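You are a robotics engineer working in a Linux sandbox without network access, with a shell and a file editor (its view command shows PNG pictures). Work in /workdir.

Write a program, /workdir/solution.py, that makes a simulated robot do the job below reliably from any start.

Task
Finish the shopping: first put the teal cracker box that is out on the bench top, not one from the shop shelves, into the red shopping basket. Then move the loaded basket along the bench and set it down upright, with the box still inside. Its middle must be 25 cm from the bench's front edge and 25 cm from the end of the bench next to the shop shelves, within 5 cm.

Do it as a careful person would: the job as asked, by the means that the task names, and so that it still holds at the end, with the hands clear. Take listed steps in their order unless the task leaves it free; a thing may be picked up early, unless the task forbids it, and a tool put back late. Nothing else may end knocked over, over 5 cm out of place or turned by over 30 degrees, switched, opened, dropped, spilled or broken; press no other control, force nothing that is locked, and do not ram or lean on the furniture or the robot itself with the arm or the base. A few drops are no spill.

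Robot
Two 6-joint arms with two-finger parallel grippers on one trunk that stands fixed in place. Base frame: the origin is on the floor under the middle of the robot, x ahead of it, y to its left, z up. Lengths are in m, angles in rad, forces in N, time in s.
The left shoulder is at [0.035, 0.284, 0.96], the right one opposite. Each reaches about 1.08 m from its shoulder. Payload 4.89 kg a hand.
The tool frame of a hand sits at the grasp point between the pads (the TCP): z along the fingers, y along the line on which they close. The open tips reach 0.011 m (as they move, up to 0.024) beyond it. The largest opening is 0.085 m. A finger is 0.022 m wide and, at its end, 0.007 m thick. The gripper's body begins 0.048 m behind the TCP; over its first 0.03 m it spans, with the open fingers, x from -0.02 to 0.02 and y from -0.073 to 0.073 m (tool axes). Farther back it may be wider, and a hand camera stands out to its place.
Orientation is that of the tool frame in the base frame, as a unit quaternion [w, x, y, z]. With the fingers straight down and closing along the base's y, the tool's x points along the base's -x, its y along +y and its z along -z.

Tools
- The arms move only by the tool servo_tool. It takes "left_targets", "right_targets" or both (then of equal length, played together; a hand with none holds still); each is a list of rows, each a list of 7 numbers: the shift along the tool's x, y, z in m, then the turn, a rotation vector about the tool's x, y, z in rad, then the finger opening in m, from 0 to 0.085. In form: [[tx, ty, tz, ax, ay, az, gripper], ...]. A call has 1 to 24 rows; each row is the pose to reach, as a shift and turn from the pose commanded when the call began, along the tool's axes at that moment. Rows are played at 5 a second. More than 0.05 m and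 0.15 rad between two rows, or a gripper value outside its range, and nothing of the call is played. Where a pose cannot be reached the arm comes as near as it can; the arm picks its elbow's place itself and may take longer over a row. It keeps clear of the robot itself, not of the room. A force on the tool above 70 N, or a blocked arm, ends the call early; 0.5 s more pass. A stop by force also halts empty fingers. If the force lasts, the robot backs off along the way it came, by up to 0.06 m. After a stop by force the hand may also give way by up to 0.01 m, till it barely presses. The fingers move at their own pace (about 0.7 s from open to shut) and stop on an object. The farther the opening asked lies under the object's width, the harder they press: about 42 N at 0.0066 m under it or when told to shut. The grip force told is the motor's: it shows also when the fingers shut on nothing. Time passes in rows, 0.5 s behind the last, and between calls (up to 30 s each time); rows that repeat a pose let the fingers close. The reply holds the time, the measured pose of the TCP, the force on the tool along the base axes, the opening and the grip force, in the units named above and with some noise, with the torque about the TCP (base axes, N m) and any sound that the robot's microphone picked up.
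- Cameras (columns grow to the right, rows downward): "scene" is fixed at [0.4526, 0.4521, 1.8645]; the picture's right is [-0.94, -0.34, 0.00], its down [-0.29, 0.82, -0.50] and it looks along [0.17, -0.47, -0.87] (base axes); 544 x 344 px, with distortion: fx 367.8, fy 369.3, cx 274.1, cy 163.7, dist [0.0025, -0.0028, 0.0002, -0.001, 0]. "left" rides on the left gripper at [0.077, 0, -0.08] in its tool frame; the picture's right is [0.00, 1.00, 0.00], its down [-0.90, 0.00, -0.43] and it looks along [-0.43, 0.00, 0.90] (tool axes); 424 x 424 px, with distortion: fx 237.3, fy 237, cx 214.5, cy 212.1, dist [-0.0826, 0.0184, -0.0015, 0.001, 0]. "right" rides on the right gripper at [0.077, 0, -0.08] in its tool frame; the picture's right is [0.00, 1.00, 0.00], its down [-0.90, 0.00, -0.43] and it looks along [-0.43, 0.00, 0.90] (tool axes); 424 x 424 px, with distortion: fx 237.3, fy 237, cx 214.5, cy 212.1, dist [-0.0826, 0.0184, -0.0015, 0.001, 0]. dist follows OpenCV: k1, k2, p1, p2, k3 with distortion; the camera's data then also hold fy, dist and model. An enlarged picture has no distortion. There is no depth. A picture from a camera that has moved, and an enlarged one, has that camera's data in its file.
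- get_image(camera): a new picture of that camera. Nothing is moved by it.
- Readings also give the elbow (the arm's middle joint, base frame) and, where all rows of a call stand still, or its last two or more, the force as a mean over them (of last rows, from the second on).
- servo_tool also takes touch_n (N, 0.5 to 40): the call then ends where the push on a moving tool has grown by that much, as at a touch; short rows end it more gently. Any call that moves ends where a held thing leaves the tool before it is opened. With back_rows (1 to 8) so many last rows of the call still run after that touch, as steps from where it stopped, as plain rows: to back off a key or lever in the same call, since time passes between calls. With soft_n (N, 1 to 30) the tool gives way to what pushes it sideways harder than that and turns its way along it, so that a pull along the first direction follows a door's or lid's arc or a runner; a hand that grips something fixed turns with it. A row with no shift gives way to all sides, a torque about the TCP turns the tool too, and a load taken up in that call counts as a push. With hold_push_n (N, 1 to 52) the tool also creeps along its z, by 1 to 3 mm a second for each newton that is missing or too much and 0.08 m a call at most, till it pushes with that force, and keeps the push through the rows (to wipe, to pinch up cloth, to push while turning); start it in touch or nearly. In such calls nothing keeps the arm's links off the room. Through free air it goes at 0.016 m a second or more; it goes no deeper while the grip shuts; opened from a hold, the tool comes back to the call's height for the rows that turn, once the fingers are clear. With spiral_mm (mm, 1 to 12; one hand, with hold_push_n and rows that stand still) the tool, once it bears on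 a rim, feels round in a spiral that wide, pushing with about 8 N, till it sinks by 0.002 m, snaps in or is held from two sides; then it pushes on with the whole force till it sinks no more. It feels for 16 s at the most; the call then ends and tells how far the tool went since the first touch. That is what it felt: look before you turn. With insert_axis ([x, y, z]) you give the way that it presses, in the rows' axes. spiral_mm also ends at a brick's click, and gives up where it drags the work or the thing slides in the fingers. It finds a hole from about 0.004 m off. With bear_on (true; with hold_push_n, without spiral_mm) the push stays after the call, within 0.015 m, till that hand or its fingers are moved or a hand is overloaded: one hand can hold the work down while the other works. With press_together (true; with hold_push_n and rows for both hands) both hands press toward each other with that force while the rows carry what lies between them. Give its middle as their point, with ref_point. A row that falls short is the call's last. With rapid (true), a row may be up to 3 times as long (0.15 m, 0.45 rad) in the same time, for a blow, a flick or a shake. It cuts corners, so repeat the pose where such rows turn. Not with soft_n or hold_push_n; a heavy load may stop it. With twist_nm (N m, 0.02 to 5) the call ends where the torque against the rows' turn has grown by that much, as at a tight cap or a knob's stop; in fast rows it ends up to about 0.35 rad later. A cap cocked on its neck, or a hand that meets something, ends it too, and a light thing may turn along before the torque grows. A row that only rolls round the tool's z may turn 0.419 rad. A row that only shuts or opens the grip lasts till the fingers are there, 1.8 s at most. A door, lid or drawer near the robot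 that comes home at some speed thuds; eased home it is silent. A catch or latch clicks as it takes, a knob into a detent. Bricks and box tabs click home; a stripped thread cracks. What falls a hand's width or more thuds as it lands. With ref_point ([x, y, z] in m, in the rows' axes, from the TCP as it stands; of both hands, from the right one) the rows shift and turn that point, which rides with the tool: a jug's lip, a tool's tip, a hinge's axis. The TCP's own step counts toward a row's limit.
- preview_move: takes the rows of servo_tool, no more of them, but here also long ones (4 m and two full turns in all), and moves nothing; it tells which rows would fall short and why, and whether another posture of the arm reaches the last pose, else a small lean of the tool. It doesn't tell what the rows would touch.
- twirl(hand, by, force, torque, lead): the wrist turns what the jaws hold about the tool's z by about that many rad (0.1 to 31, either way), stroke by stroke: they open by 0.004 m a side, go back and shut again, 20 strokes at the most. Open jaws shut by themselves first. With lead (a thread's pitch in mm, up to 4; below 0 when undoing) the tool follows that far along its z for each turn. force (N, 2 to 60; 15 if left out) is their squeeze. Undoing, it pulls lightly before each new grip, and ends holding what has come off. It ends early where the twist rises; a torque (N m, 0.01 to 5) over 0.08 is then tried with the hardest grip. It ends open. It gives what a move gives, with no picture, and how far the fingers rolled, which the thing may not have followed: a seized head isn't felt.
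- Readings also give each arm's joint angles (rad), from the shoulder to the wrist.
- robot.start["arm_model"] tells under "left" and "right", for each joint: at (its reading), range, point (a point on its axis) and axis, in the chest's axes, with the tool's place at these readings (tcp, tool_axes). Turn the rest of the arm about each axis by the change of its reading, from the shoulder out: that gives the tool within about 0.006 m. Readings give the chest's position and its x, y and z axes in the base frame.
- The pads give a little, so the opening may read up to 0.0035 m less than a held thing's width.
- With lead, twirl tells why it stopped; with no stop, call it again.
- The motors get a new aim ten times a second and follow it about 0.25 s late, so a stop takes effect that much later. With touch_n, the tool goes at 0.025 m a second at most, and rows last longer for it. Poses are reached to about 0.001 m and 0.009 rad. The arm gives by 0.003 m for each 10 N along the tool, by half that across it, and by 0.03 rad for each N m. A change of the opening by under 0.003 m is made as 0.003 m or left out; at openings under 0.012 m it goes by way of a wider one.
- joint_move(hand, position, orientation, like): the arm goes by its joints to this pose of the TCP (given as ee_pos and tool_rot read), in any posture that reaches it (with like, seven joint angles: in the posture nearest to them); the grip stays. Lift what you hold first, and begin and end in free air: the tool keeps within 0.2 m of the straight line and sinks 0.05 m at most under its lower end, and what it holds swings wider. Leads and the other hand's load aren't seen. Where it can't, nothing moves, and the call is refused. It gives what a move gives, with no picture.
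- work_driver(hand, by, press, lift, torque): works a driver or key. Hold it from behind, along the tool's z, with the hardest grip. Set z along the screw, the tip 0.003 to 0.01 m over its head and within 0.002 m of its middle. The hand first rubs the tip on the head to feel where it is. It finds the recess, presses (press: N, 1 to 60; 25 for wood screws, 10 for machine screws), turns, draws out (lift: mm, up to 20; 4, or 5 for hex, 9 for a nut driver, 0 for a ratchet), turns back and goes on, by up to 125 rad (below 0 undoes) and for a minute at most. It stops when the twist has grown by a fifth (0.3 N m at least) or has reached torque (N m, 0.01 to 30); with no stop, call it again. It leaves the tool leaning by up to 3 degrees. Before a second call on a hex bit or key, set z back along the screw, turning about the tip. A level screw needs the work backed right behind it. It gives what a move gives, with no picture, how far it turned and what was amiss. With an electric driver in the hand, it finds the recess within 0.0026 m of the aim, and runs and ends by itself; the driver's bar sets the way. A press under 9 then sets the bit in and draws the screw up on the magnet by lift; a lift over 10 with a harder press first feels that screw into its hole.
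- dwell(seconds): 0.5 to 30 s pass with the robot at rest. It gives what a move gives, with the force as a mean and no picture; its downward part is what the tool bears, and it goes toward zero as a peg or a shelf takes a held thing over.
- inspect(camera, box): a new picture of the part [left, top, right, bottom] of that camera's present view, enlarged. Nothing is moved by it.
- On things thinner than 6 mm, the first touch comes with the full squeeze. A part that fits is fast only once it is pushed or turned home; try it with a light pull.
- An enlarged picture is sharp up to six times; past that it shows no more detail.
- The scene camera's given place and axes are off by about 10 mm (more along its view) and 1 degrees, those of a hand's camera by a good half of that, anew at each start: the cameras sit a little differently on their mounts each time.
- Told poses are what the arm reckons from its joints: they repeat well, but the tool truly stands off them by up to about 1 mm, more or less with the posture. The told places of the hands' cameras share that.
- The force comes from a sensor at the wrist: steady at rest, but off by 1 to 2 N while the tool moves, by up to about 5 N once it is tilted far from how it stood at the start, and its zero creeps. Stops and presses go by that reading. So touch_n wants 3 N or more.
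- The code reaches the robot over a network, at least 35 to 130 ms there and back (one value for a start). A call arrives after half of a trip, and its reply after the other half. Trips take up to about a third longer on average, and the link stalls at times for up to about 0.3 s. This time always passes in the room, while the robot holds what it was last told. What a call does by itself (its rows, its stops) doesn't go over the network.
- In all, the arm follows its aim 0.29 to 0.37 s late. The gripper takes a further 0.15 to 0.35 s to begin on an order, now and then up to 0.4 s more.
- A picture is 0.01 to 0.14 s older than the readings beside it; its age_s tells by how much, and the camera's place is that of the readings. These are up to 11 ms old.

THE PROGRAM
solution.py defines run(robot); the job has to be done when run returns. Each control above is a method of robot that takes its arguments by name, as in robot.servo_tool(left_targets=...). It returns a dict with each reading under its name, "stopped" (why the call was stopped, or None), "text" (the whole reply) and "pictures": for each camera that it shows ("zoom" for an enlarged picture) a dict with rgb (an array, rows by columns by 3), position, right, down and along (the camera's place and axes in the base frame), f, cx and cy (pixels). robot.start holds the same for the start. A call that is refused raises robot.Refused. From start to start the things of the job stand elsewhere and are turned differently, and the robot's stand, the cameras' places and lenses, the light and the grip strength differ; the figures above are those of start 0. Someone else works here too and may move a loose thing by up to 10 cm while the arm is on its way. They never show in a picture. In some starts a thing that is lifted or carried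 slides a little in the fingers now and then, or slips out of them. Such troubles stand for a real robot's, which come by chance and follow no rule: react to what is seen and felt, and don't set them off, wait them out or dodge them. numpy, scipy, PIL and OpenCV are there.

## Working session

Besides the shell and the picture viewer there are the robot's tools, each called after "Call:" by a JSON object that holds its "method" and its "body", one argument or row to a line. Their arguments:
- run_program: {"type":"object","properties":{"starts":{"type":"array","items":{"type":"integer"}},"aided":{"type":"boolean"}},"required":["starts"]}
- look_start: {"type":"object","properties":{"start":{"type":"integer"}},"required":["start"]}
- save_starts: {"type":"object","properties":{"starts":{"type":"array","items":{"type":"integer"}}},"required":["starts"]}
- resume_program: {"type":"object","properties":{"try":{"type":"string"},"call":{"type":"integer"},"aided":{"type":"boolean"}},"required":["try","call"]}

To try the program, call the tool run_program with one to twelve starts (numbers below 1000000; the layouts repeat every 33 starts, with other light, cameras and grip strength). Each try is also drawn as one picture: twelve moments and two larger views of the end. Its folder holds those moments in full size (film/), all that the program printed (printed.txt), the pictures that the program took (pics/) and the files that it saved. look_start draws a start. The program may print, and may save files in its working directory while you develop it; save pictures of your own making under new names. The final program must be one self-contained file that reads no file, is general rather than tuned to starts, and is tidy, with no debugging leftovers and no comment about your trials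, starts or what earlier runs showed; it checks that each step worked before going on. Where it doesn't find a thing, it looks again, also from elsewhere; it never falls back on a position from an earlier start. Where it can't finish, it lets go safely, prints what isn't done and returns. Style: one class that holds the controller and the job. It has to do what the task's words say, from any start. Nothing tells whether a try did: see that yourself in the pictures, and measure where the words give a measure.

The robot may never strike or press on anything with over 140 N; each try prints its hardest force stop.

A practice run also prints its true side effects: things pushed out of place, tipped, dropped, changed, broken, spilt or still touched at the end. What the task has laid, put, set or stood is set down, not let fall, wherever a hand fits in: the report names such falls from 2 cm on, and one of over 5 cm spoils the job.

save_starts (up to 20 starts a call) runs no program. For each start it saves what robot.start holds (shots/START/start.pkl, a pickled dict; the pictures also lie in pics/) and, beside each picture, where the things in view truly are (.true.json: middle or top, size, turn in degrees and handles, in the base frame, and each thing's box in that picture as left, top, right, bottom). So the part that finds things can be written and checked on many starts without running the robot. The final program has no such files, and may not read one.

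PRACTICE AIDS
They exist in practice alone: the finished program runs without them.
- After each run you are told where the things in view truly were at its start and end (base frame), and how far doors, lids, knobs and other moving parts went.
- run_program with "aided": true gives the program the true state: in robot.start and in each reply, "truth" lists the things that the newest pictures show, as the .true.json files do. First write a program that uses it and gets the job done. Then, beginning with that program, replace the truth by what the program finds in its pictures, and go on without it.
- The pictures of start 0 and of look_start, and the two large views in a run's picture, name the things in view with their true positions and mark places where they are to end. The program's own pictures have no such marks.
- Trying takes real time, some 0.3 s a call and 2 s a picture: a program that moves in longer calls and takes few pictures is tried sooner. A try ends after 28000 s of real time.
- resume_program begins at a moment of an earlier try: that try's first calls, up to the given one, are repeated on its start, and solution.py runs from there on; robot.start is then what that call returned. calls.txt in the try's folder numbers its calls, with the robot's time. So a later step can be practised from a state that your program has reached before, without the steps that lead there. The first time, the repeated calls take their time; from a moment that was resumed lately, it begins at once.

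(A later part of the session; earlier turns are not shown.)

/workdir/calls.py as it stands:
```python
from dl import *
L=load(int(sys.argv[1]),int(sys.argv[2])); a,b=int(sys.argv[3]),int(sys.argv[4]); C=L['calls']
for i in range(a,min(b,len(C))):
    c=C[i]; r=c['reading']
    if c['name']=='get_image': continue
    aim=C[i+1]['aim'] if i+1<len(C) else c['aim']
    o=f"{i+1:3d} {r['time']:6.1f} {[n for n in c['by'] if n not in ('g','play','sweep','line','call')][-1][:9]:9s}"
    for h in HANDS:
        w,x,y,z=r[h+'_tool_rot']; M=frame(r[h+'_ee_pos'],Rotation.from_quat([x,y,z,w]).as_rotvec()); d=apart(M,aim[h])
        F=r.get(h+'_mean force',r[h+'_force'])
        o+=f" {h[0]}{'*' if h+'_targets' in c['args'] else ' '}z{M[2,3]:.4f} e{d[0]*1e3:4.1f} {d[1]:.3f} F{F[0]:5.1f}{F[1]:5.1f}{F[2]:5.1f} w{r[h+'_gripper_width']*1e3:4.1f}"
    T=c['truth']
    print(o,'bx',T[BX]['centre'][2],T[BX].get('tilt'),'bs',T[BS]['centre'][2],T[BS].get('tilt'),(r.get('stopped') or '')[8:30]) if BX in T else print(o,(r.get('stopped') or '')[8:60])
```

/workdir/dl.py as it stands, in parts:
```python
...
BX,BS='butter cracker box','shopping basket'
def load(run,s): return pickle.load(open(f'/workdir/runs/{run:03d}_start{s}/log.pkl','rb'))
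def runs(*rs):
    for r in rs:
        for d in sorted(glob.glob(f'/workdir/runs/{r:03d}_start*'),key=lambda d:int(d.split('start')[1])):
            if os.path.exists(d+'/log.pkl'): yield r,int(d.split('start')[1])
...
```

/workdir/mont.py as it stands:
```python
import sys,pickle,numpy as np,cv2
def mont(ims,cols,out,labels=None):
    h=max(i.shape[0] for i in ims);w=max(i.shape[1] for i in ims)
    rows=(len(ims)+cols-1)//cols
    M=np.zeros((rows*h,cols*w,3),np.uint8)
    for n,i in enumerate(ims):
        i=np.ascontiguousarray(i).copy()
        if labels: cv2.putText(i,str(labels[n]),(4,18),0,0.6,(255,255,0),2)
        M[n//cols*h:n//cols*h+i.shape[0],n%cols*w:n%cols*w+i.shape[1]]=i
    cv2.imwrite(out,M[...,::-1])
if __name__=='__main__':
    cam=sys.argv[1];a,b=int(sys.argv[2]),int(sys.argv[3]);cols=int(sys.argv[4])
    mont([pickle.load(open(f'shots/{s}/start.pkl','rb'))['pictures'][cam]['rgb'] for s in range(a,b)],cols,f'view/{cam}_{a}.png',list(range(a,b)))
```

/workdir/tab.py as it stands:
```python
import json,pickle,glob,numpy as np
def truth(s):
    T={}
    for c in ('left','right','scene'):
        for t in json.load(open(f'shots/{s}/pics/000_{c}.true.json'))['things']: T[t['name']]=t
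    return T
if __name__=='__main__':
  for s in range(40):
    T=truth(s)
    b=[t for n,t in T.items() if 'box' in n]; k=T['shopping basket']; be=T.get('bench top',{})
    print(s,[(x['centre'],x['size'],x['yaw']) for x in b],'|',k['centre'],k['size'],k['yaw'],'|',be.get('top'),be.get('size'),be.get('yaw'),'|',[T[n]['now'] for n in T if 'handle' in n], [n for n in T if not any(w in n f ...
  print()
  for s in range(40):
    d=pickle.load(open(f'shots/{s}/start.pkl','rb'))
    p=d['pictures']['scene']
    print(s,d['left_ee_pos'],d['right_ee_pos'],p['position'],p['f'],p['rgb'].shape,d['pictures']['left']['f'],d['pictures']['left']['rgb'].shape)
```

```bash
cd /workdir && for s in 2024 2022 2032 2044; do echo == $s; cat runs/027_start$s/printed.txt; done; grep -v sight runs/027_start2032/say.txt | cut -c1-220
```

```text
== 2024
Setback: the load slipped out of the fingers.
Setback: the box has slid in the fingers.
Setback: the load slipped out of the fingers.
Setback: the load slipped out of the fingers.
Done: the box is in the basket, which stands 0.3 cm from its mark.
== 2022
Setback: the load slipped out of the fingers.
Setback: the load slipped out of the fingers.
Done: the box is in the basket, which stands 0.4 cm from its mark.
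== 2032
Done: the box is in the basket, which stands 0.7 cm from its mark.
== 2044
Setback: the box has slid in the fingers.
Done: the box is in the basket, which stands 0.6 cm from its mark.
   6.5 survey        box ([0.666, -0.412, 0.966], 11) 0.212 ([0.663, -0.406, 0.966], -167.0, 0) bas ([0.772, -0.117, 0.86], 15) ([0.775, -0.112, 0.975], -165.0, 0)
  35.8 find_things   box ([0.668, -0.409, 0.966], 14) 0.212 ([0.663, -0.406, 0.966], -167.0, 0) bas ([0.773, -0.113, 0.86], 15) ([0.775, -0.112, 0.975], -165.0, 0)
  50.7 look_again    box ([0.668, -0.409, 0.966], 14) 0.212 ([0.663, -0.406, 0.966], -167.0, 0) bas ([0.773, -0.113, 0.86], 15) ([0.775, -0.112, 0.975], -165.0, 0)
  57.4 reach_for     r:Fz0.6 w0.0851 g0.0 box ([0.663, -0.404, 0.966], 14) 0.212 ([0.663, -0.406, 0.966], -167.0, 0) bas ([0.773, -0.113, 0.86], 15) ([0.775, -0.112, 0.975], -165.0, 0)
  57.4 confirm       r:Fz0.6 w0.0851 g0.0 box ([0.663, -0.404, 0.966], 14) 0.212 ([0.663, -0.406, 0.966], -167.0, 0) bas ([0.773, -0.113, 0.86], 15) ([0.775, -0.112, 0.975], -165.0, 0)
  62.3 grip_box      r:Fz2.6 w0.0503 g21.4 box ([0.663, -0.404, 0.966], 14) 0.212 ([0.663, -0.405, 0.966], -167.0, 0) bas ([0.773, -0.113, 0.86], 15) ([0.775, -0.112, 0.975], -165.0, 0)
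  62.3 look_again    r:Fz2.6 w0.0503 g21.4 box ([0.663, -0.404, 0.966], 14) 0.212 ([0.663, -0.405, 0.966], -167.0, 0) bas ([0.773, -0.113, 0.86], 15) ([0.775, -0.112, 0.975], -165.0, 0)
  65.8 bring         r:Fz-4.1 w0.0503 g19.9 box ([0.663, -0.404, 0.966], 14) 0.212 ([0.702, -0.381, 1.006], -136.0, 3) bas ([0.773, -0.113, 0.86], 15) ([0.775, -0.112, 0.975], -165.0, 0)
  65.8 look_again    r:Fz-4.1 w0.0503 g19.9 box ([0.701, -0.384, 1.016], 44) 0.212 ([0.702, -0.381, 1.006], -136.0, 3) bas ([0.773, -0.113, 0.86], 15) ([0.775, -0.112, 0.975], -165.0, 0)
   overlap 0.71
  72.0 bring         r:Fz-3.3 w0.0503 g20.2 box ([0.701, -0.384, 1.016], 44) 0.212 ([0.775, -0.111, 0.991], -136.0, 3) bas ([0.773, -0.113, 0.86], 15) ([0.775, -0.112, 0.975], -165.0, 0)
   stop stopped in row 7 (right hand): the force on the tool changed by as much as was asked; the  None
  78.5 set_down      r:Fz2.6 w0.0503 g21.1 box ([0.773, -0.113, 1.005], 44) 0.212 ([0.775, -0.111, 0.973], -136.0, 3) bas ([0.773, -0.113, 0.86], 15) ([0.775, -0.112, 0.975], -165.0, 0)
  83.4 let_go        box ([0.773, -0.113, 1.005], 44) 0.212 ([0.778, -0.108, 0.97], -136.0, 0) bas ([0.773, -0.113, 0.86], 15) ([0.775, -0.112, 0.975], -165.0, 0)
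  96.3 find_things   box ([0.779, -0.106, 0.966], 43) 0.212 ([0.778, -0.108, 0.97], -136.0, 0) bas ([0.775, -0.109, 0.86], 15) ([0.775, -0.112, 0.975], -165.0, 0)
 113.1 confirm       box ([0.779, -0.106, 0.966], 43) 0.212 ([0.778, -0.108, 0.97], -136.0, 0) bas ([0.775, -0.109, 0.86], 15) ([0.775, -0.112, 0.975], -165.0, 0)
 118.9 reach_for     l:Fz-1.1 w0.0585 g0.1 r:Fz0.4 w0.0581 g0.1 box ([0.779, -0.106, 0.966], 43) 0.212 ([0.778, -0.108, 0.97], -136.0, 0) bas ([0.775, -0.109, 0.86], 15) ([0.775, -0.112, 0.975], -165.0, 0)
 118.9 confirm       l:Fz-1.1 w0.0585 g0.1 r:Fz0.4 w0.0581 g0.1 box ([0.779, -0.106, 0.966], 43) 0.212 ([0.778, -0.108, 0.97], -136.0, 0) bas ([0.775, -0.109, 0.86], 15) ([0.775, -0.112, 0.975], -165.0, 0)
 123.4 bring         l:Fz-7.1 w0.0166 g32.8 r:Fz-6.5 w0.0163 g33.0 box ([0.779, -0.106, 0.966], 43) 0.212 ([0.778, -0.105, 1.004], -136.0, 0) bas ([0.775, -0.109, 0.86], 15) ([0.775, -0.109, 1.009], -165.0, 0)
 130.9 bring         l:Fz0.0 w0.0155 g32.8 r:Fz-5.2 w0.0178 g32.9 box ([0.779, -0.106, 0.966], 43) 0.212 ([0.768, 0.347, 0.983], -122.0, 5) bas ([0.775, -0.109, 0.86], 15) ([0.766, 0.342, 0.989], -151.0, 5)
   stop stopped in row 5 (left hand): the force on the tool changed by as much as was asked; the c None
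 147.5 set_down      l:Fz1.4 w0.0155 g33.1 r:Fz-1.0 w0.017 g32.8 box ([0.779, -0.106, 0.966], 43) 0.212 ([0.771, 0.354, 0.972], -122.0, 1) bas ([0.768, 0.352, 0.86], 30) ([0.769, 0.348, 0.977], -151.0, 1)
 152.0 let_go        box ([0.779, -0.106, 0.966], 43) 0.212 ([0.771, 0.354, 0.97], -122.0, 0) bas ([0.768, 0.352, 0.86], 30) ([0.768, 0.348, 0.975], -151.0, 0)
 164.3 find_things   box ([0.775, 0.349, 0.966], 58) 0.212 ([0.771, 0.354, 0.97], -122.0, 0) bas ([0.769, 0.345, 0.86], 29) ([0.768, 0.348, 0.975], -151.0, 0)
 171.1 park          box ([0.775, 0.349, 0.966], 58) 0.212 ([0.771, 0.354, 0.97], -122.0, 0) bas ([0.769, 0.345, 0.86], 29) ([0.768, 0.348, 0.975], -151.0, 0)
corner [0.5175 0.602  0.86  ]
```

```bash
cd /workdir && python calls.py 27 2021 48 96; ls runs/027_start2021 runs/027_start2021/film
```

```text
 49  103.5 travel    l*z1.1480 e 0.7 0.005 F -0.6  0.4  0.0 w58.5 r*z1.1468 e 0.4 0.004 F  2.3 -0.7  1.3 w57.9 bx 0.97 0 bs 0.975 0 
 52  105.0 upward_fo l z1.1480 e 0.7 0.005 F -0.6  0.5 -0.3 w58.5 r z1.1468 e 0.4 0.004 F  2.2 -0.6  1.1 w57.9 bx 0.97 0 bs 0.975 0 
 53  109.4 reach_for l*z1.0589 e 0.7 0.009 F -0.1 -0.1  0.1 w58.5 r*z1.0808 e 0.8 0.004 F  2.1 -0.1  1.2 w57.9 bx 0.97 0 bs 0.975 0 
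 56  112.0 set_finge l*z1.0581 e 1.4 0.026 F  0.0 -1.6 -0.3 w16.5 r*z1.0806 e 1.2 0.004 F  1.4  1.0  1.4 w16.8 bx 0.97 0 bs 0.975 0 
 57  114.4 bring     l*z1.0945 e 0.0 0.000 F  0.1 -0.1 -8.2 w17.1 r*z1.1153 e 0.0 0.000 F  2.4 -0.7  0.7 w 0.0 bx 0.986 9 bs 0.99 9 in row 7 (right hand):
 58  115.6 upward_fo l z1.0945 e 0.1 0.004 F -0.3 -0.1 -9.5 w17.1 r z1.1152 e 0.1 0.000 F  2.5 -0.5  0.8 w 0.0 bx 0.986 9 bs 0.99 9 
 59  116.9 set_down  l*z1.0934 e 0.7 0.013 F -1.4 -0.4 -8.0 w17.1 r*z1.1153 e 0.2 0.000 F  2.5 -0.2  1.2 w 0.0 bx 0.986 9 bs 0.99 9 in row 4 (left hand): 
 60  118.1 upward_fo l z1.0942 e 0.8 0.009 F  0.4  0.2 -7.3 w17.1 r z1.1152 e 0.1 0.000 F  2.6 -0.3  1.1 w 0.0 bx 0.986 9 bs 0.99 9 
 61  119.1 set_down  l*z1.0927 e 2.4 0.019 F -0.5  2.1 -3.9 w17.1 r*z1.1153 e 0.2 0.000 F  2.7 -0.2  0.9 w 0.0 bx 0.985 8 bs 0.989 8 
 62  120.2 upward_fo l z1.0924 e 2.1 0.021 F -0.3  2.4 -4.0 w17.1 r z1.1153 e 0.2 0.000 F  2.5 -0.3  1.1 w 0.0 bx 0.985 8 bs 0.989 8 
 63  121.2 set_down  l*z1.0897 e 2.4 0.029 F -0.7  2.7 -2.1 w17.1 r*z1.1154 e 0.3 0.000 F  2.5 -0.2  1.1 w 0.0 bx 0.984 8 bs 0.988 8 
 64  122.4 upward_fo l z1.0895 e 2.2 0.029 F -0.2  1.9 -2.8 w17.1 r z1.1154 e 0.3 0.000 F  2.5 -0.3  1.1 w 0.0 bx 0.984 8 bs 0.988 8 
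 65  123.4 set_down  l*z1.0878 e 3.6 0.035 F -0.1  3.6 -0.3 w17.1 r*z1.1154 e 0.3 0.000 F  2.7 -0.4  1.0 w 0.0 bx 0.983 7 bs 0.987 7 
 66  124.6 upward_fo l z1.0876 e 3.4 0.035 F -0.1  2.9 -1.3 w17.1 r z1.1154 e 0.3 0.000 F  2.5 -0.3  1.1 w 0.0 bx 0.983 7 bs 0.987 7 
 67  127.3 set_finge l*z1.0856 e 1.2 0.038 F -0.0 -0.1 -6.0 w57.6 r*z1.1151 e 0.3 0.000 F  2.2 -0.1  1.0 w57.9 bx 0.982 6 bs 0.986 6 
 68  129.1 let_go    l*z1.1737 e 0.5 0.003 F  0.5  0.9 -1.9 w57.9 r*z1.1811 e 0.6 0.000 F  2.3  0.1  0.4 w57.9 bx 0.982 30 bs 1.008 22 
 69  134.6 travel    l*z1.1741 e 0.9 0.003 F  0.1  2.0 -0.7 w85.2 r*z1.2979 e 1.0 0.005 F  0.4 -0.3  0.0 w84.9 bx 0.982 26 bs 1.004 19 
 70  137.8 travel    l*z1.1741 e 0.9 0.003 F -0.5  2.1 -0.5 w85.2 r*z1.3301 e 0.2 0.004 F -0.1 -0.5 -0.3 w84.9 bx 0.982 26 bs 1.004 19 
 71  143.1 travel    l*z1.3711 e 0.9 0.003 F  0.7  0.1 -0.3 w85.2 r*z1.3300 e 0.2 0.004 F  0.4 -0.4 -0.4 w84.9 bx 0.892 90 bs 0.975 0 
 73  145.5 travel    l*z1.3739 e 1.2 0.004 F -0.2  0.1  0.5 w85.2 r*z1.3301 e 0.2 0.004 F  0.2 -0.1  0.1 w84.9 bx 0.892 90 bs 0.975 0 
 75  154.8 travel    l*z1.2135 e 0.5 0.005 F -0.3  0.4 -0.2 w57.9 r*z1.2090 e 0.5 0.004 F  0.9 -1.4  0.5 w57.9 bx 0.892 90 bs 0.975 0 
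 76  157.9 travel    l*z1.1482 e 0.5 0.005 F -0.4 -0.2  0.2 w57.9 r*z1.1466 e 0.5 0.002 F  2.3 -0.7  1.2 w57.9 bx 0.892 90 bs 0.975 0 
 79  159.4 upward_fo l z1.1482 e 0.5 0.005 F -0.3  0.1 -0.2 w57.9 r z1.1466 e 0.3 0.004 F  2.2 -1.1  1.0 w57.9 bx 0.892 90 bs 0.975 0 
 80  163.8 reach_for l*z1.0595 e 0.4 0.005 F -0.5  0.2 -0.1 w57.9 r*z1.0801 e 0.7 0.004 F  1.3  0.2  1.2 w57.9 bx 0.892 90 bs 0.975 0 
 83  167.1 set_finge l*z1.0591 e 0.3 0.019 F -0.2 -0.5 -0.1 w16.5 r*z1.0795 e 1.5 0.002 F  0.9 -0.2  1.1 w16.8 bx 0.893 90 bs 0.976 0 
 84  169.3 bring     l*z1.0945 e 1.6 0.022 F -0.5  3.4 -9.5 w16.5 r*z1.1168 e 1.6 0.008 F  1.5 -3.3 -1.5 w15.9 bx 0.917 85 bs 0.999 5 
 85  172.4 bring     l*z1.0951 e 2.5 0.022 F -0.8  4.7 -8.8 w16.8 r*z1.1156 e 0.6 0.011 F  1.6 -6.2 -2.4 w15.3 bx 0.915 84 bs 0.997 6 
 86  173.6 upward_fo l z1.0951 e 2.4 0.022 F -0.7  4.9 -8.9 w16.8 r z1.1156 e 0.6 0.013 F  1.7 -6.0 -2.0 w15.3 bx 0.915 84 bs 0.997 6 
 87  175.5 set_down  l*z1.0841 e 2.6 0.022 F -0.1  3.4 -9.0 w16.5 r*z1.1047 e 0.1 0.010 F  2.2 -3.0 -0.8 w15.3 bx 0.904 84 bs 0.986 6 in row 6 (left hand): 
 88  176.7 upward_fo l z1.0842 e 2.2 0.018 F -0.4  4.0 -7.4 w16.8 r z1.1047 e 0.4 0.006 F  2.0 -3.5 -0.1 w15.3 bx 0.904 84 bs 0.986 6 
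 89  177.6 set_down  l*z1.0825 e 2.5 0.011 F -0.5  5.3 -4.8 w16.8 r*z1.1051 e 0.8 0.008 F  2.0 -3.4  0.5 w15.3 bx 0.903 84 bs 0.986 6 
 90  178.8 upward_fo l z1.0823 e 2.3 0.011 F -0.2  5.2 -4.8 w16.8 r z1.1052 e 0.9 0.006 F  2.3 -3.6  0.6 w15.3 bx 0.903 84 bs 0.986 6 
 91  179.7 set_down  l*z1.0807 e 3.1 0.006 F -0.5  6.1 -2.6 w16.5 r*z1.1056 e 1.3 0.007 F  2.5 -4.4  1.0 w15.3 bx 0.902 85 bs 0.985 5 
 92  180.9 upward_fo l z1.0805 e 2.9 0.005 F -0.3  6.2 -2.1 w16.5 r z1.1056 e 1.2 0.007 F  2.3 -4.2  1.2 w15.3 bx 0.902 85 bs 0.985 5 
 93  183.8 set_finge l*z1.0760 e 2.1 0.006 F -0.2  1.3 -2.0 w57.6 r*z1.1042 e 0.9 0.004 F  2.1 -0.7  1.0 w57.9 bx 0.892 90 bs 0.975 0 
 94  185.5 let_go    l*z1.1656 e 1.7 0.007 F -0.5  0.1 -0.8 w57.6 r*z1.1695 e 1.5 0.005 F  2.5  0.3  0.5 w57.9 bx 0.892 90 bs 0.975 0 
 95  191.0 travel    l*z1.1656 e 1.7 0.007 F -0.2 -0.1 -0.2 w85.2 r*z1.3201 e 0.7 0.006 F -0.4  0.5  0.2 w85.2 bx 0.892 90 bs 0.975 0 
 96  194.2 travel    l*z1.1655 e 1.8 0.007 F -0.4  0.3 -0.6 w85.2 r*z1.3291 e 1.0 0.003 F  0.1  0.6 -0.5 w85.2 bx 0.892 90 bs 0.975 0 
runs/027_start2021:
calls.txt
film
film.png
log.pkl
pics
printed.txt
say.txt
solution.py

runs/027_start2021/film:
00_0s.png
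01_15s.png
02_38s.png
03_51s.png
04_69s.png
05_80s.png
06_109s.png
07_122s.png
08_145s.png
09_164s.png
10_194s.png
11_214s.png
```

```bash
cd /workdir && python calls.py 27 2032 52 82
```

```text
 54  114.6 upward_fo l z1.1527 e 1.7 0.005 F -0.9 -0.7 -1.1 w58.5 r z1.1513 e 0.6 0.004 F -0.5 -0.1  0.5 w58.5 bx 0.97 0 bs 0.975 0 
 55  118.9 reach_for l*z1.0717 e 2.2 0.005 F -1.1 -0.4 -1.1 w58.5 r*z1.0705 e 0.5 0.004 F -0.6  0.1  0.4 w58.1 bx 0.97 0 bs 0.975 0 
 58  121.3 set_finge l*z1.0720 e 1.8 0.005 F -0.5 -1.5 -0.7 w16.6 r*z1.0705 e 0.4 0.006 F -0.4 -0.8  0.4 w16.3 bx 0.97 0 bs 0.975 0 
 59  123.4 bring     l*z1.1065 e 1.7 0.005 F -0.2 -0.2 -7.1 w16.6 r*z1.1047 e 1.2 0.004 F -0.3 -0.8 -6.5 w16.3 bx 1.004 0 bs 1.009 0 
 60  128.9 bring     l*z1.1080 e 3.2 0.011 F -0.6  2.0  0.0 w15.5 r*z1.1055 e 0.7 0.020 F -0.2 -4.0 -5.4 w17.8 bx 0.983 4 bs 0.989 4 
 61  130.9 bring     l*z1.1081 e 3.2 0.007 F -0.9  3.1  0.0 w15.5 r*z1.1058 e 0.4 0.018 F -0.8 -5.1 -5.2 w17.8 bx 0.983 5 bs 0.989 5 
 62  132.0 upward_fo l z1.1081 e 3.3 0.007 F -0.9  3.0  0.6 w15.5 r z1.1058 e 0.5 0.018 F -0.7 -5.2 -5.0 w17.8 bx 0.983 5 bs 0.989 5 
 63  133.7 set_down  l*z1.1086 e 3.9 0.009 F -1.5  1.7 -0.4 w15.5 r*z1.0976 e 0.8 0.016 F  0.3  0.4 -7.4 w17.8 bx 0.98 3 bs 0.985 3 in row 5 (left hand): 
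 64  134.9 upward_fo l z1.1086 e 3.7 0.010 F -1.0  1.0 -0.6 w15.5 r z1.0985 e 1.2 0.016 F -0.4 -0.3 -7.6 w17.8 bx 0.98 3 bs 0.985 3 
 65  135.8 set_down  l*z1.1086 e 3.3 0.012 F -1.8 -0.5 -1.0 w15.5 r*z1.0966 e 2.1 0.013 F -0.9 -0.3 -3.8 w17.8 bx 0.979 3 bs 0.984 3 
 66  137.0 upward_fo l z1.1086 e 3.5 0.013 F -1.6 -0.2 -0.6 w15.5 r z1.0963 e 1.7 0.013 F -0.6 -0.5 -4.2 w17.8 bx 0.979 3 bs 0.984 3 
 67  137.9 set_down  l*z1.1087 e 3.5 0.016 F -1.6 -0.2 -0.1 w15.5 r*z1.0936 e 2.2 0.011 F -0.3 -1.5 -3.0 w17.8 bx 0.978 3 bs 0.983 3 
 68  139.1 upward_fo l z1.1087 e 3.5 0.014 F -1.7 -0.3 -0.3 w15.5 r z1.0932 e 1.8 0.011 F -0.2 -1.5 -3.0 w17.8 bx 0.977 3 bs 0.983 3 
 69  140.0 set_down  l*z1.1088 e 3.7 0.018 F -1.5  0.7 -0.1 w15.5 r*z1.0902 e 1.7 0.012 F -1.0 -2.8 -3.4 w17.8 bx 0.976 2 bs 0.981 2 
 70  141.2 upward_fo l z1.1088 e 3.7 0.016 F -1.7  0.9  0.2 w15.5 r z1.0900 e 1.6 0.010 F -1.1 -2.9 -3.4 w17.8 bx 0.976 2 bs 0.981 2 
 71  142.1 set_down  l*z1.1089 e 3.8 0.019 F -1.7  1.0  0.2 w15.5 r*z1.0873 e 1.7 0.012 F -1.0 -3.5 -3.2 w17.8 bx 0.974 2 bs 0.98 2 
 72  143.3 upward_fo l z1.1089 e 3.8 0.016 F -1.9  1.0  0.3 w15.5 r z1.0872 e 1.6 0.012 F -0.9 -3.4 -3.4 w17.8 bx 0.974 2 bs 0.98 2 
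 73  144.2 set_down  l*z1.1090 e 3.8 0.019 F -1.5  0.9  0.6 w15.5 r*z1.0845 e 2.0 0.011 F -0.8 -3.3 -3.1 w17.8 bx 0.973 2 bs 0.978 2 
 74  145.4 upward_fo l z1.1090 e 3.8 0.017 F -1.5  0.8  0.7 w15.5 r z1.0843 e 1.8 0.012 F -0.7 -3.4 -2.9 w17.8 bx 0.973 2 bs 0.978 2 
 75  146.3 set_down  l*z1.1094 e 4.2 0.019 F -0.9  0.0  0.9 w15.5 r*z1.0826 e 3.1 0.011 F -0.1 -3.6 -1.0 w17.0 bx 0.972 1 bs 0.977 1 
 76  147.5 upward_fo l z1.1094 e 4.2 0.017 F -0.8  0.2  1.3 w15.5 r z1.0825 e 3.0 0.011 F  0.3 -3.1 -1.1 w17.0 bx 0.972 1 bs 0.977 1 
 77  150.3 set_finge l*z1.1086 e 3.4 0.012 F -0.9 -0.4 -0.0 w58.5 r*z1.0831 e 3.6 0.020 F -0.3  0.3 -0.7 w58.8 bx 0.97 0 bs 0.975 0 
 78  152.0 let_go    l*z1.1893 e 3.2 0.012 F -0.7 -0.1 -1.3 w58.5 r*z1.1615 e 1.2 0.006 F -0.4  1.0  0.2 w58.8 bx 0.97 0 bs 0.975 0 
 79  157.5 travel    l*z1.1888 e 2.7 0.012 F -0.9 -0.5 -0.9 w85.1 r*z1.3305 e 0.7 0.008 F  0.4  0.2 -0.4 w85.1 bx 0.97 0 bs 0.975 0 
 80  158.4 travel    l*z1.1888 e 2.8 0.012 F -1.1 -0.5 -0.7 w85.1 r*z1.3302 e 0.6 0.007 F -0.1  0.3 -0.1 w85.1 bx 0.97 0 bs 0.975 0 
 81  161.6 travel    l*z1.3740 e 0.5 0.013 F -1.3 -1.0 -0.8 w85.1 r*z1.3302 e 0.5 0.005 F  0.4  0.0  0.2 w85.1 bx 0.97 0 bs 0.975 0 
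```

```bash
cd /workdir && cat dl.py; cat hooks/drop.py; ls hooks; cat > bstat.py <<'EOF'
from dl import *
n=0;bad=0
for r,s in runs(*map(int,sys.argv[1:])):
    try: L=load(r,s)
    except Exception: continue
    if 'calls' not in L: continue
    C=L['calls']; carry=[i for i,c in enumerate(C) if 'by' in c and 'bring' in c['by'] and len(c['args'].get('left_targets',[]))>0 and c['reading'].get('left_gripper_width',1)<0.03]
    if not carry: continue
    n+=1
    t=[(i+1,[m for m in c['by'] if m not in ('g','play','sweep','line','call')][-1][:6],c['truth'][BS].get('tilt')) for i,c in enumerate(C) if BS in c['truth'] and c['name']=='servo_tool' and c['truth'][BS].get('tilt',0)>=2]
    slip=[i+1 for i in carry if C[i]['reading']['stopped']]
    if t or slip: bad+=1; print(r,s,'slip',slip,' '.join(f'{a}{b}{c}' for a,b,c in t))
print(n,bad)
EOF
python bstat.py $(seq 10 27)
```

```text
import pickle,glob,os,sys,time
exec(open('/workdir/clean.py').read())
from mont import mont
from tab import truth as shot_truth
BX,BS='butter cracker box','shopping basket'
def load(run,s): return pickle.load(open(f'/workdir/runs/{run:03d}_start{s}/log.pkl','rb'))
def runs(*rs):
    for r in rs:
        for d in sorted(glob.glob(f'/workdir/runs/{r:03d}_start*'),key=lambda d:int(d.split('start')[1])):
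            if os.path.exists(d+'/log.pkl'): yield r,int(d.split('start')[1])
def tpose(t):
    return level(t['centre'][0], t['centre'][1], t['centre'][2] if 'box' in t['name'] else BENCH_Z, np.radians(t['yaw']))
class Rb:
    def get_image(self,camera): return {'pictures':{camera:self.pic}}
def shopper(L,e):
    r=Rb(); r.start=L['start']; r.pic=e['pic']; S=Shopper(r)
    S.aim=dict(e['aim']); S.box=e['box']; S.basket=e['basket']; S.mount[e['hand']]=e['mount']; S.reading=e['reading']; S.corner=L['corner']
    S.box_shape=[b for b in BOXES if b.size==e['size']][0]
    return S
def getview(L,i):
    e=L['log'][i]; return shopper(L,e).look(e['hand'],e.get('past',False))
def err(p,t):
    d=(p[:2,3]-t[:2,3])*1e3; a=(np.degrees(yaw_of(p)-yaw_of(t))+90)%180-90
    return np.array([*d,a])
def draw(v,items=()):
    im=np.clip(v.rgb,0,255).astype(np.uint8).copy(); im[~v.free]//=2
    for thing,pose,col in items:
        for w,pts in thing.parts:
            cv2.polylines(im,[cv2.convexHull(np.int32(np.clip(pixels(v.eye,v.matrix,placed(pose,pts)),-8000,8000)*16))],True,col,1,cv2.LINE_AA,4)
    return im
def cmask(v,c): return np.uint8(255*np.dstack([coloured(v,c)]*3))
def save(ims,cols,name='view/m.png'):
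    h,w=ims[0].shape[:2]; rows=-(-len(ims)//cols); out=np.zeros((rows*h,cols*w,3),np.uint8)
    for k,im in enumerate(ims): out[k//cols*h:k//cols*h+h,k%cols*w:k%cols*w+w]=im
    cv2.imwrite('/workdir/'+name,out[...,::-1])


def HOOK(S, T):
    # practice test of the recovery: the fingers open once during the crossing, at a row that depends on the start
    state = dict(done=False); real = S.robot
    seed = int(np.asarray(real.start['pictures']['scene']['rgb'], np.int64).sum())
    share = DROP_SHARES[seed % len(DROP_SHARES)]
    class Wrap:
        start = real.start; Refused = real.Refused
        def __getattr__(self, name): return getattr(real, name)
        def servo_tool(self, **k):
            rows = k.get('right_targets')
            names = [f.name for f in __import__('traceback').extract_stack()]
            if not state['done'] and 'bring_box' in names and len(rows) > 12 and S.box[2, 3] > 1.0 and getattr(S, 'overlap', 0):
                state['done'] = True; n = int(round(share * len(rows)))
                print('test drop at row', n, 'of', len(rows))
                k = {key: [list(r) for r in v[:n + 2]] for key, v in k.items()}
                for r in k['right_targets'][n - 1:]: r[6] = 0.06
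                r = real.servo_tool(**k)
                S.opening['right'] = 0.06
                return {**r, 'stopped': 'test drop'}
            return real.servo_tool(**k)
    S.robot = Wrap()
drop.py
early.py
shares.py
16 55 slip [] 56bring3 57bring3 59set_do3 61set_do3 63set_do3 65set_do3 67set_do2 69set_do2 71set_do2 73set_do2
17 2 slip [] 50bring4 51bring4 52bring4 54set_do4 56set_do4
18 2 slip [] 99bring4 100bring5 101bring5 103set_do5 105set_do4 107set_do4 109set_do4
19 1043 slip [] 75bring5 76bring6 78set_do6 80set_fi7
19 1044 slip [] 53bring4 54bring5 56set_do4 58set_do4 60set_do4 62set_do3
19 1048 slip [] 83bring2 84bring2
19 1054 slip [] 58set_do2 60set_do2 62set_do3 64set_do3 66set_do3 68set_do3 70set_do3 72set_do3
23 1039 slip [] 87bring4 88bring5 90set_do4 92set_do4 94set_do4 96set_do3 98set_do3 100set_do2 102set_do2
23 1042 slip [] 61bring3 62bring3 63bring3 65set_do3 67set_do2 69set_do2
23 1043 slip [] 50bring8 52set_do8 54set_do7 56set_do7 58set_fi6
23 1048 slip [] 54bring2
24 6 slip [] 67servo_6 68servo_5 69servo_5 71servo_5 73servo_5 75servo_5 77servo_4 79servo_4 81servo_4
27 2021 slip [57] 57bring9 59set_do9 61set_do8 63set_do8 65set_do7 67set_fi6 68let_go22 69travel19 70travel19 84bring5 85bring6 87set_do6 89set_do6 91set_do5
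27 2023 slip [] 86bring6 87bring6 89set_do5 91set_do5 93set_do5 95set_do4
27 2024 slip [] 166bring2 167bring2
27 2032 slip [] 60bring4 61bring5 63set_do3 65set_do3 67set_do3 69set_do2 71set_do2 73set_do2
27 2039 slip [] 78bring8 80set_do8 82set_do8 84set_do8 86set_do8 88set_fi7
27 2044 slip [] 88bring2 89bring2 91set_do2 93set_do2
45 18
```

View /workdir/runs/027_start2021/film/07_122s.png

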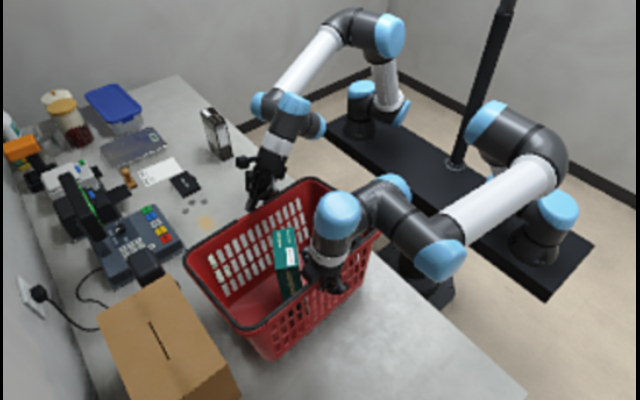

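```bash
cd /workdir && python calls.py 27 2039 72 92; echo; python calls.py 27 2023 80 100; echo; python calls.py 23 1043 44 62; python - <<'EOF'
from dl import *
L=load(27,2039); print(L['calls'][77]['truth'][BS]); print(L['calls'][77]['reading']['text'])
EOF
```

```text
 73  139.6 reach_for l*z1.0595 e 1.8 0.009 F -0.1  0.3  0.5 w58.5 r*z1.0660 e 0.7 0.002 F  0.0  0.2  0.5 w58.5 bx 0.97 0 bs 0.975 0 
 76  142.1 set_finge l*z1.0594 e 1.0 0.010 F  0.1 -1.9  0.9 w15.7 r*z1.0658 e 0.5 0.006 F  0.4  0.5  0.7 w16.5 bx 0.97 0 bs 0.975 0 
 77  144.3 bring     l*z1.0941 e 1.0 0.012 F -1.0 -3.2 -3.7 w16.0 r*z1.1007 e 0.5 0.012 F  0.9  3.2 -7.2 w16.5 bx 1.005 1 bs 1.01 1 
 78  149.9 bring     l*z1.0965 e 3.3 0.013 F  0.3  2.2 -6.0 w17.1 r*z1.1027 e 2.3 0.006 F -0.5 -4.7  3.2 w15.7 bx 0.987 8 bs 0.992 8 
 79  151.1 upward_fo l z1.0968 e 3.6 0.013 F  0.6  2.8 -6.3 w17.1 r z1.1027 e 2.3 0.004 F -0.5 -4.6  3.0 w15.7 bx 0.987 8 bs 0.992 8 
 80  152.4 set_down  l*z1.0960 e 2.7 0.015 F  1.2  3.3 -5.9 w17.1 r*z1.1027 e 2.4 0.006 F -1.9 -4.1 -0.5 w15.7 bx 0.986 8 bs 0.991 8 in row 4 (left hand): 
 81  153.6 upward_fo l z1.0961 e 2.8 0.015 F  1.2  3.3 -6.2 w17.1 r z1.1027 e 2.3 0.006 F -1.7 -3.8 -0.3 w15.7 bx 0.986 8 bs 0.991 8 
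 82  154.6 set_down  l*z1.0943 e 3.3 0.009 F  0.6  3.8 -3.4 w17.1 r*z1.1027 e 2.3 0.007 F -0.6 -1.7  0.6 w15.7 bx 0.986 8 bs 0.99 8 
 83  155.8 upward_fo l z1.0940 e 3.0 0.009 F  0.9  3.6 -2.9 w17.1 r z1.1027 e 2.3 0.005 F -0.8 -1.6  0.6 w15.7 bx 0.985 8 bs 0.99 8 
 84  156.8 set_down  l*z1.0923 e 3.8 0.005 F  1.9  4.6 -1.1 w17.1 r*z1.1029 e 2.5 0.008 F -0.6 -1.5  1.6 w15.7 bx 0.984 8 bs 0.989 8 
 85  158.0 upward_fo l z1.0919 e 3.5 0.006 F  1.7  4.6 -2.6 w17.1 r z1.1030 e 2.6 0.006 F -0.6 -2.2  1.5 w15.7 bx 0.984 8 bs 0.989 8 
 86  159.2 set_down  l*z1.0904 e 4.5 0.004 F  1.6  7.0  1.3 w17.1 r*z1.1032 e 2.8 0.007 F -2.1 -2.5  1.9 w15.7 bx 0.984 8 bs 0.988 8 
 87  160.4 upward_fo l z1.0900 e 4.1 0.007 F  1.1  5.2 -0.6 w17.1 r z1.1032 e 2.8 0.007 F -1.9 -2.0  2.0 w15.7 bx 0.983 8 bs 0.988 8 
 88  163.2 set_finge l*z1.0885 e 2.9 0.005 F -0.5 -0.1 -3.9 w57.1 r*z1.1022 e 1.8 0.007 F -0.5 -0.2  0.5 w58.5 bx 0.983 7 bs 0.987 7 
 89  165.0 let_go    l*z1.1767 e 0.8 0.009 F  0.2  0.1  0.2 w57.7 r*z1.1891 e 2.7 0.007 F  0.0  0.3 -0.2 w58.5 bx 0.97 0 bs 0.975 0 
 90  170.6 travel    l*z1.1765 e 0.7 0.009 F  0.7 -0.1  0.4 w85.1 r*z1.3346 e 4.5 0.009 F  0.6  0.0  0.4 w85.1 bx 0.97 0 bs 0.975 0 
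 91  172.0 travel    l*z1.1765 e 0.7 0.009 F  0.4  0.0  0.5 w85.1 r*z1.3331 e 4.5 0.007 F  0.8  0.1  0.1 w85.1 bx 0.97 0 bs 0.975 0 
 92  177.6 travel    l*z1.3968 e 1.1 0.007 F  1.0  0.6  1.1 w85.1 r*z1.3332 e 4.5 0.007 F  0.6  0.2  0.2 w85.1 bx 0.97 0 bs 0.975 0 

 81  161.3 reach_for l*z1.0590 e 1.5 0.004 F -0.8  0.2  0.4 w58.4 r*z1.0766 e 0.7 0.004 F  0.6 -1.0  0.0 w58.0 bx 0.97 0 bs 0.975 0 
 84  163.8 set_finge l*z1.0586 e 1.2 0.013 F -0.7 -0.7  0.5 w15.5 r*z1.0771 e 1.4 0.004 F  1.3  1.0  0.6 w16.8 bx 0.97 0 bs 0.975 0 
 85  165.9 bring     l*z1.0910 e 3.4 0.013 F -1.8 -3.2 -4.4 w16.0 r*z1.1075 e 3.9 0.006 F  2.5  2.9 -7.8 w16.8 bx 1.002 1 bs 1.007 1 
 86  171.5 bring     l*z1.0948 e 3.6 0.011 F -1.0  2.5 -6.3 w16.8 r*z1.1116 e 0.5 0.006 F  2.0 -4.6  0.4 w10.7 bx 0.986 6 bs 0.992 6 
 87  172.8 bring     l*z1.0954 e 2.7 0.010 F -1.3  3.0 -6.5 w16.8 r*z1.1114 e 1.1 0.010 F  1.5 -4.3 -0.4 w10.7 bx 0.986 6 bs 0.992 6 
 88  174.1 upward_fo l z1.0954 e 2.9 0.008 F -1.1  3.7 -5.9 w16.8 r z1.1114 e 1.1 0.007 F  1.5 -4.5 -0.4 w10.7 bx 0.986 6 bs 0.992 6 
 89  175.5 set_down  l*z1.0928 e 3.0 0.008 F  0.0  1.7 -5.5 w16.8 r*z1.1118 e 0.9 0.009 F  2.1 -2.4 -0.5 w10.7 bx 0.985 5 bs 0.991 5 in row 4 (left hand): 
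 90  176.7 upward_fo l z1.0935 e 2.7 0.009 F -0.8  3.4 -4.8 w16.8 r z1.1116 e 1.1 0.009 F  2.0 -3.6 -0.3 w10.7 bx 0.985 5 bs 0.991 5 
 91  177.6 set_down  l*z1.0915 e 3.5 0.007 F -1.7  3.4 -2.7 w16.8 r*z1.1118 e 0.8 0.015 F  2.4 -2.1  0.4 w10.7 bx 0.984 5 bs 0.99 5 
 92  178.7 upward_fo l z1.0914 e 3.4 0.007 F -1.7  3.3 -2.3 w16.8 r z1.1118 e 0.8 0.013 F  2.1 -2.1  0.5 w10.7 bx 0.984 5 bs 0.99 5 
 93  179.7 set_down  l*z1.0892 e 3.9 0.004 F -1.3  4.0 -1.7 w16.8 r*z1.1121 e 1.1 0.013 F  2.1 -2.4  1.1 w10.7 bx 0.983 5 bs 0.989 5 
 94  180.8 upward_fo l z1.0891 e 3.8 0.004 F -1.3  4.0 -1.9 w16.8 r z1.1121 e 1.1 0.013 F  2.1 -2.8  1.2 w10.7 bx 0.983 5 bs 0.989 5 
 95  181.7 set_down  l*z1.0864 e 4.1 0.005 F -1.4  4.9 -1.4 w16.8 r*z1.1130 e 1.8 0.013 F  1.9 -2.8  2.4 w10.7 bx 0.982 4 bs 0.988 4 
 96  182.9 upward_fo l z1.0863 e 4.1 0.005 F -1.4  4.9 -1.3 w16.8 r z1.1130 e 1.8 0.015 F  1.9 -2.9  2.2 w10.7 bx 0.982 4 bs 0.988 4 
 97  185.4 set_finge l*z1.0863 e 3.9 0.010 F -0.6  0.1 -0.6 w58.4 r*z1.1117 e 0.7 0.012 F  1.7 -0.4  0.6 w58.4 bx 0.97 0 bs 0.975 0 
 98  187.2 let_go    l*z1.1730 e 1.7 0.004 F -0.9  0.0  0.5 w58.4 r*z1.1849 e 1.3 0.012 F  2.0 -0.4 -0.8 w58.4 bx 0.97 0 bs 0.975 0 
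 99  192.8 travel    l*z1.1730 e 1.5 0.007 F -0.4  0.1  0.6 w85.3 r*z1.3249 e 6.8 0.005 F -0.1 -0.1 -0.1 w85.3 bx 0.97 0 bs 0.975 0 
100  196.3 travel    l*z1.1731 e 1.7 0.007 F -0.2  0.2  0.6 w85.3 r*z1.3367 e 0.0 0.000 F  0.4  0.3 -0.1 w85.3 bx 0.97 0 bs 0.975 0 

 45   89.2 reach_for l*z1.0591 e 0.3 0.003 F  0.0 -0.8  0.3 w58.3 r*z1.0653 e 0.6 0.005 F  0.0 -0.7  0.5 w57.6 bx 0.972 25 bs 0.975 0 
 48   92.8 set_finge l*z1.0590 e 0.7 0.009 F  0.2 -1.0 -0.4 w16.3 r*z1.0652 e 0.4 0.005 F -0.0 -1.7  1.1 w16.3 bx 0.973 24 bs 0.976 0 
 49   94.6 bring     l*z1.0910 e 1.7 0.004 F -0.2  0.4 -7.9 w16.3 r*z1.0962 e 0.9 0.005 F -0.3 -2.0 -3.5 w16.3 bx 1.004 24 bs 1.007 1 
 50   99.1 bring     l*z1.0908 e 2.2 0.014 F -0.4  2.9 -7.5 w17.3 r*z1.0957 e 0.5 0.011 F  1.7 -4.5  0.0 w16.3 bx 0.987 20 bs 0.989 8 
 51  100.4 upward_fo l z1.0909 e 2.2 0.012 F -0.8  2.8 -7.4 w17.3 r z1.0956 e 0.5 0.011 F  1.7 -4.2  0.1 w16.3 bx 0.987 20 bs 0.989 8 
 52  101.7 set_down  l*z1.0904 e 2.1 0.013 F -0.2  3.0 -6.4 w17.3 r*z1.0956 e 0.2 0.011 F  0.9 -3.7  0.3 w16.3 bx 0.987 20 bs 0.989 8 in row 3 (left hand): 
 53  102.9 upward_fo l z1.0908 e 1.8 0.014 F -0.1  3.8 -6.5 w17.3 r z1.0955 e 0.3 0.011 F  0.7 -4.3  0.3 w16.3 bx 0.987 20 bs 0.989 8 
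 54  103.8 set_down  l*z1.0892 e 2.5 0.012 F -0.3  5.4 -2.5 w17.3 r*z1.0958 e 0.5 0.015 F -0.1 -4.0  0.4 w16.3 bx 0.987 20 bs 0.988 7 
 55  105.0 upward_fo l z1.0890 e 2.4 0.010 F -0.3  5.0 -3.3 w17.3 r z1.0959 e 0.6 0.015 F  0.2 -3.8  0.3 w16.3 bx 0.987 20 bs 0.988 7 
 56  105.9 set_down  l*z1.0873 e 3.5 0.009 F -1.6  5.4 -0.3 w17.3 r*z1.0965 e 1.2 0.016 F -0.1 -3.1  1.2 w16.3 bx 0.986 20 bs 0.987 7 
 57  107.2 upward_fo l z1.0872 e 3.1 0.009 F -1.5  4.2 -1.1 w17.3 r z1.0965 e 1.2 0.014 F -0.1 -2.8  1.4 w16.3 bx 0.986 20 bs 0.987 7 
 58  109.7 set_finge l*z1.0855 e 1.9 0.011 F -0.7 -0.9 -5.0 w57.6 r*z1.0961 e 0.7 0.015 F  0.0 -0.8  0.5 w58.8 bx 0.985 21 bs 0.986 6 
 59  112.2 let_go    l*z1.1723 e 1.3 0.004 F -0.6 -0.1 -0.7 w57.6 r*z1.1817 e 0.9 0.015 F -0.2 -0.2 -0.2 w58.8 bx 0.97 29 bs 0.975 0 
 60  117.7 travel    l*z1.1721 e 1.5 0.004 F  0.1 -0.7 -0.1 w85.2 r*z1.3336 e 7.8 0.009 F  0.7  0.1  0.0 w85.2 bx 0.97 29 bs 0.975 0 
 61  118.8 travel    l*z1.1721 e 1.5 0.004 F -0.2  0.0 -0.6 w85.2 r*z1.3330 e 0.0 0.000 F  0.4 -0.2  0.6 w85.2 bx 0.97 29 bs 0.975 0 
 62  119.8 travel    l*z1.1721 e 1.5 0.004 F  0.1 -0.2 -0.4 w85.2 r*z1.3296 e 0.6 0.005 F -0.1 -0.3  0.4 w85.2 bx 0.97 29 bs 0.975 0 
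{'name': 'shopping basket', 'centre': [0.717, 0.419, 0.992], 'size': [0.43, 0.3, 0.23], 'yaw': 15.0, 'tilt': 8, 'foot_top_z': [0.853, 1.13]}
time: 149.9
left_ee_pos: [0.7848, 0.5655, 1.0965]
left_tool_rot: [0.01, -0.131, 0.989, -0.063]
left_force: [0.3, 2.2, -6.0]
left_moment: [0.27, 0.11, -0.23]
left_gripper_width: 0.0171
left_grasp_force: 25.9
left_joint angles: [-0.422, 0.581, 0.0, 0.932, 1.496, 1.445, -0.161]
left_elbow: [0.2751, 0.509, 1.3149]
right_ee_pos: [0.6182, 0.2275, 1.1027]
right_tool_rot: [0.12, -0.121, 0.982, 0.084]
right_force: [-0.5, -4.7, 3.2]
right_moment: [-0.05, 0.04, -0.17]
right_gripper_width: 0.0157
right_grasp_force: 31.7
right_joint angles: [0.698, 0.742, 0.0, 0.745, 1.782, 1.56, 0.456]
right_elbow: [0.276, -0.2299, 1.273]
left joints allow a turn about the tool's z of: [2.793, -3.142]
right joints allow a turn about the tool's z of: [2.618, -3.491]
chest position: [0.0003, -0.0, 0.96]
chest axes: [[1.0, 0.0, -0.0001], [0.0, 1.0, 0.0], [0.0001, 0.0, 1.0]]
```

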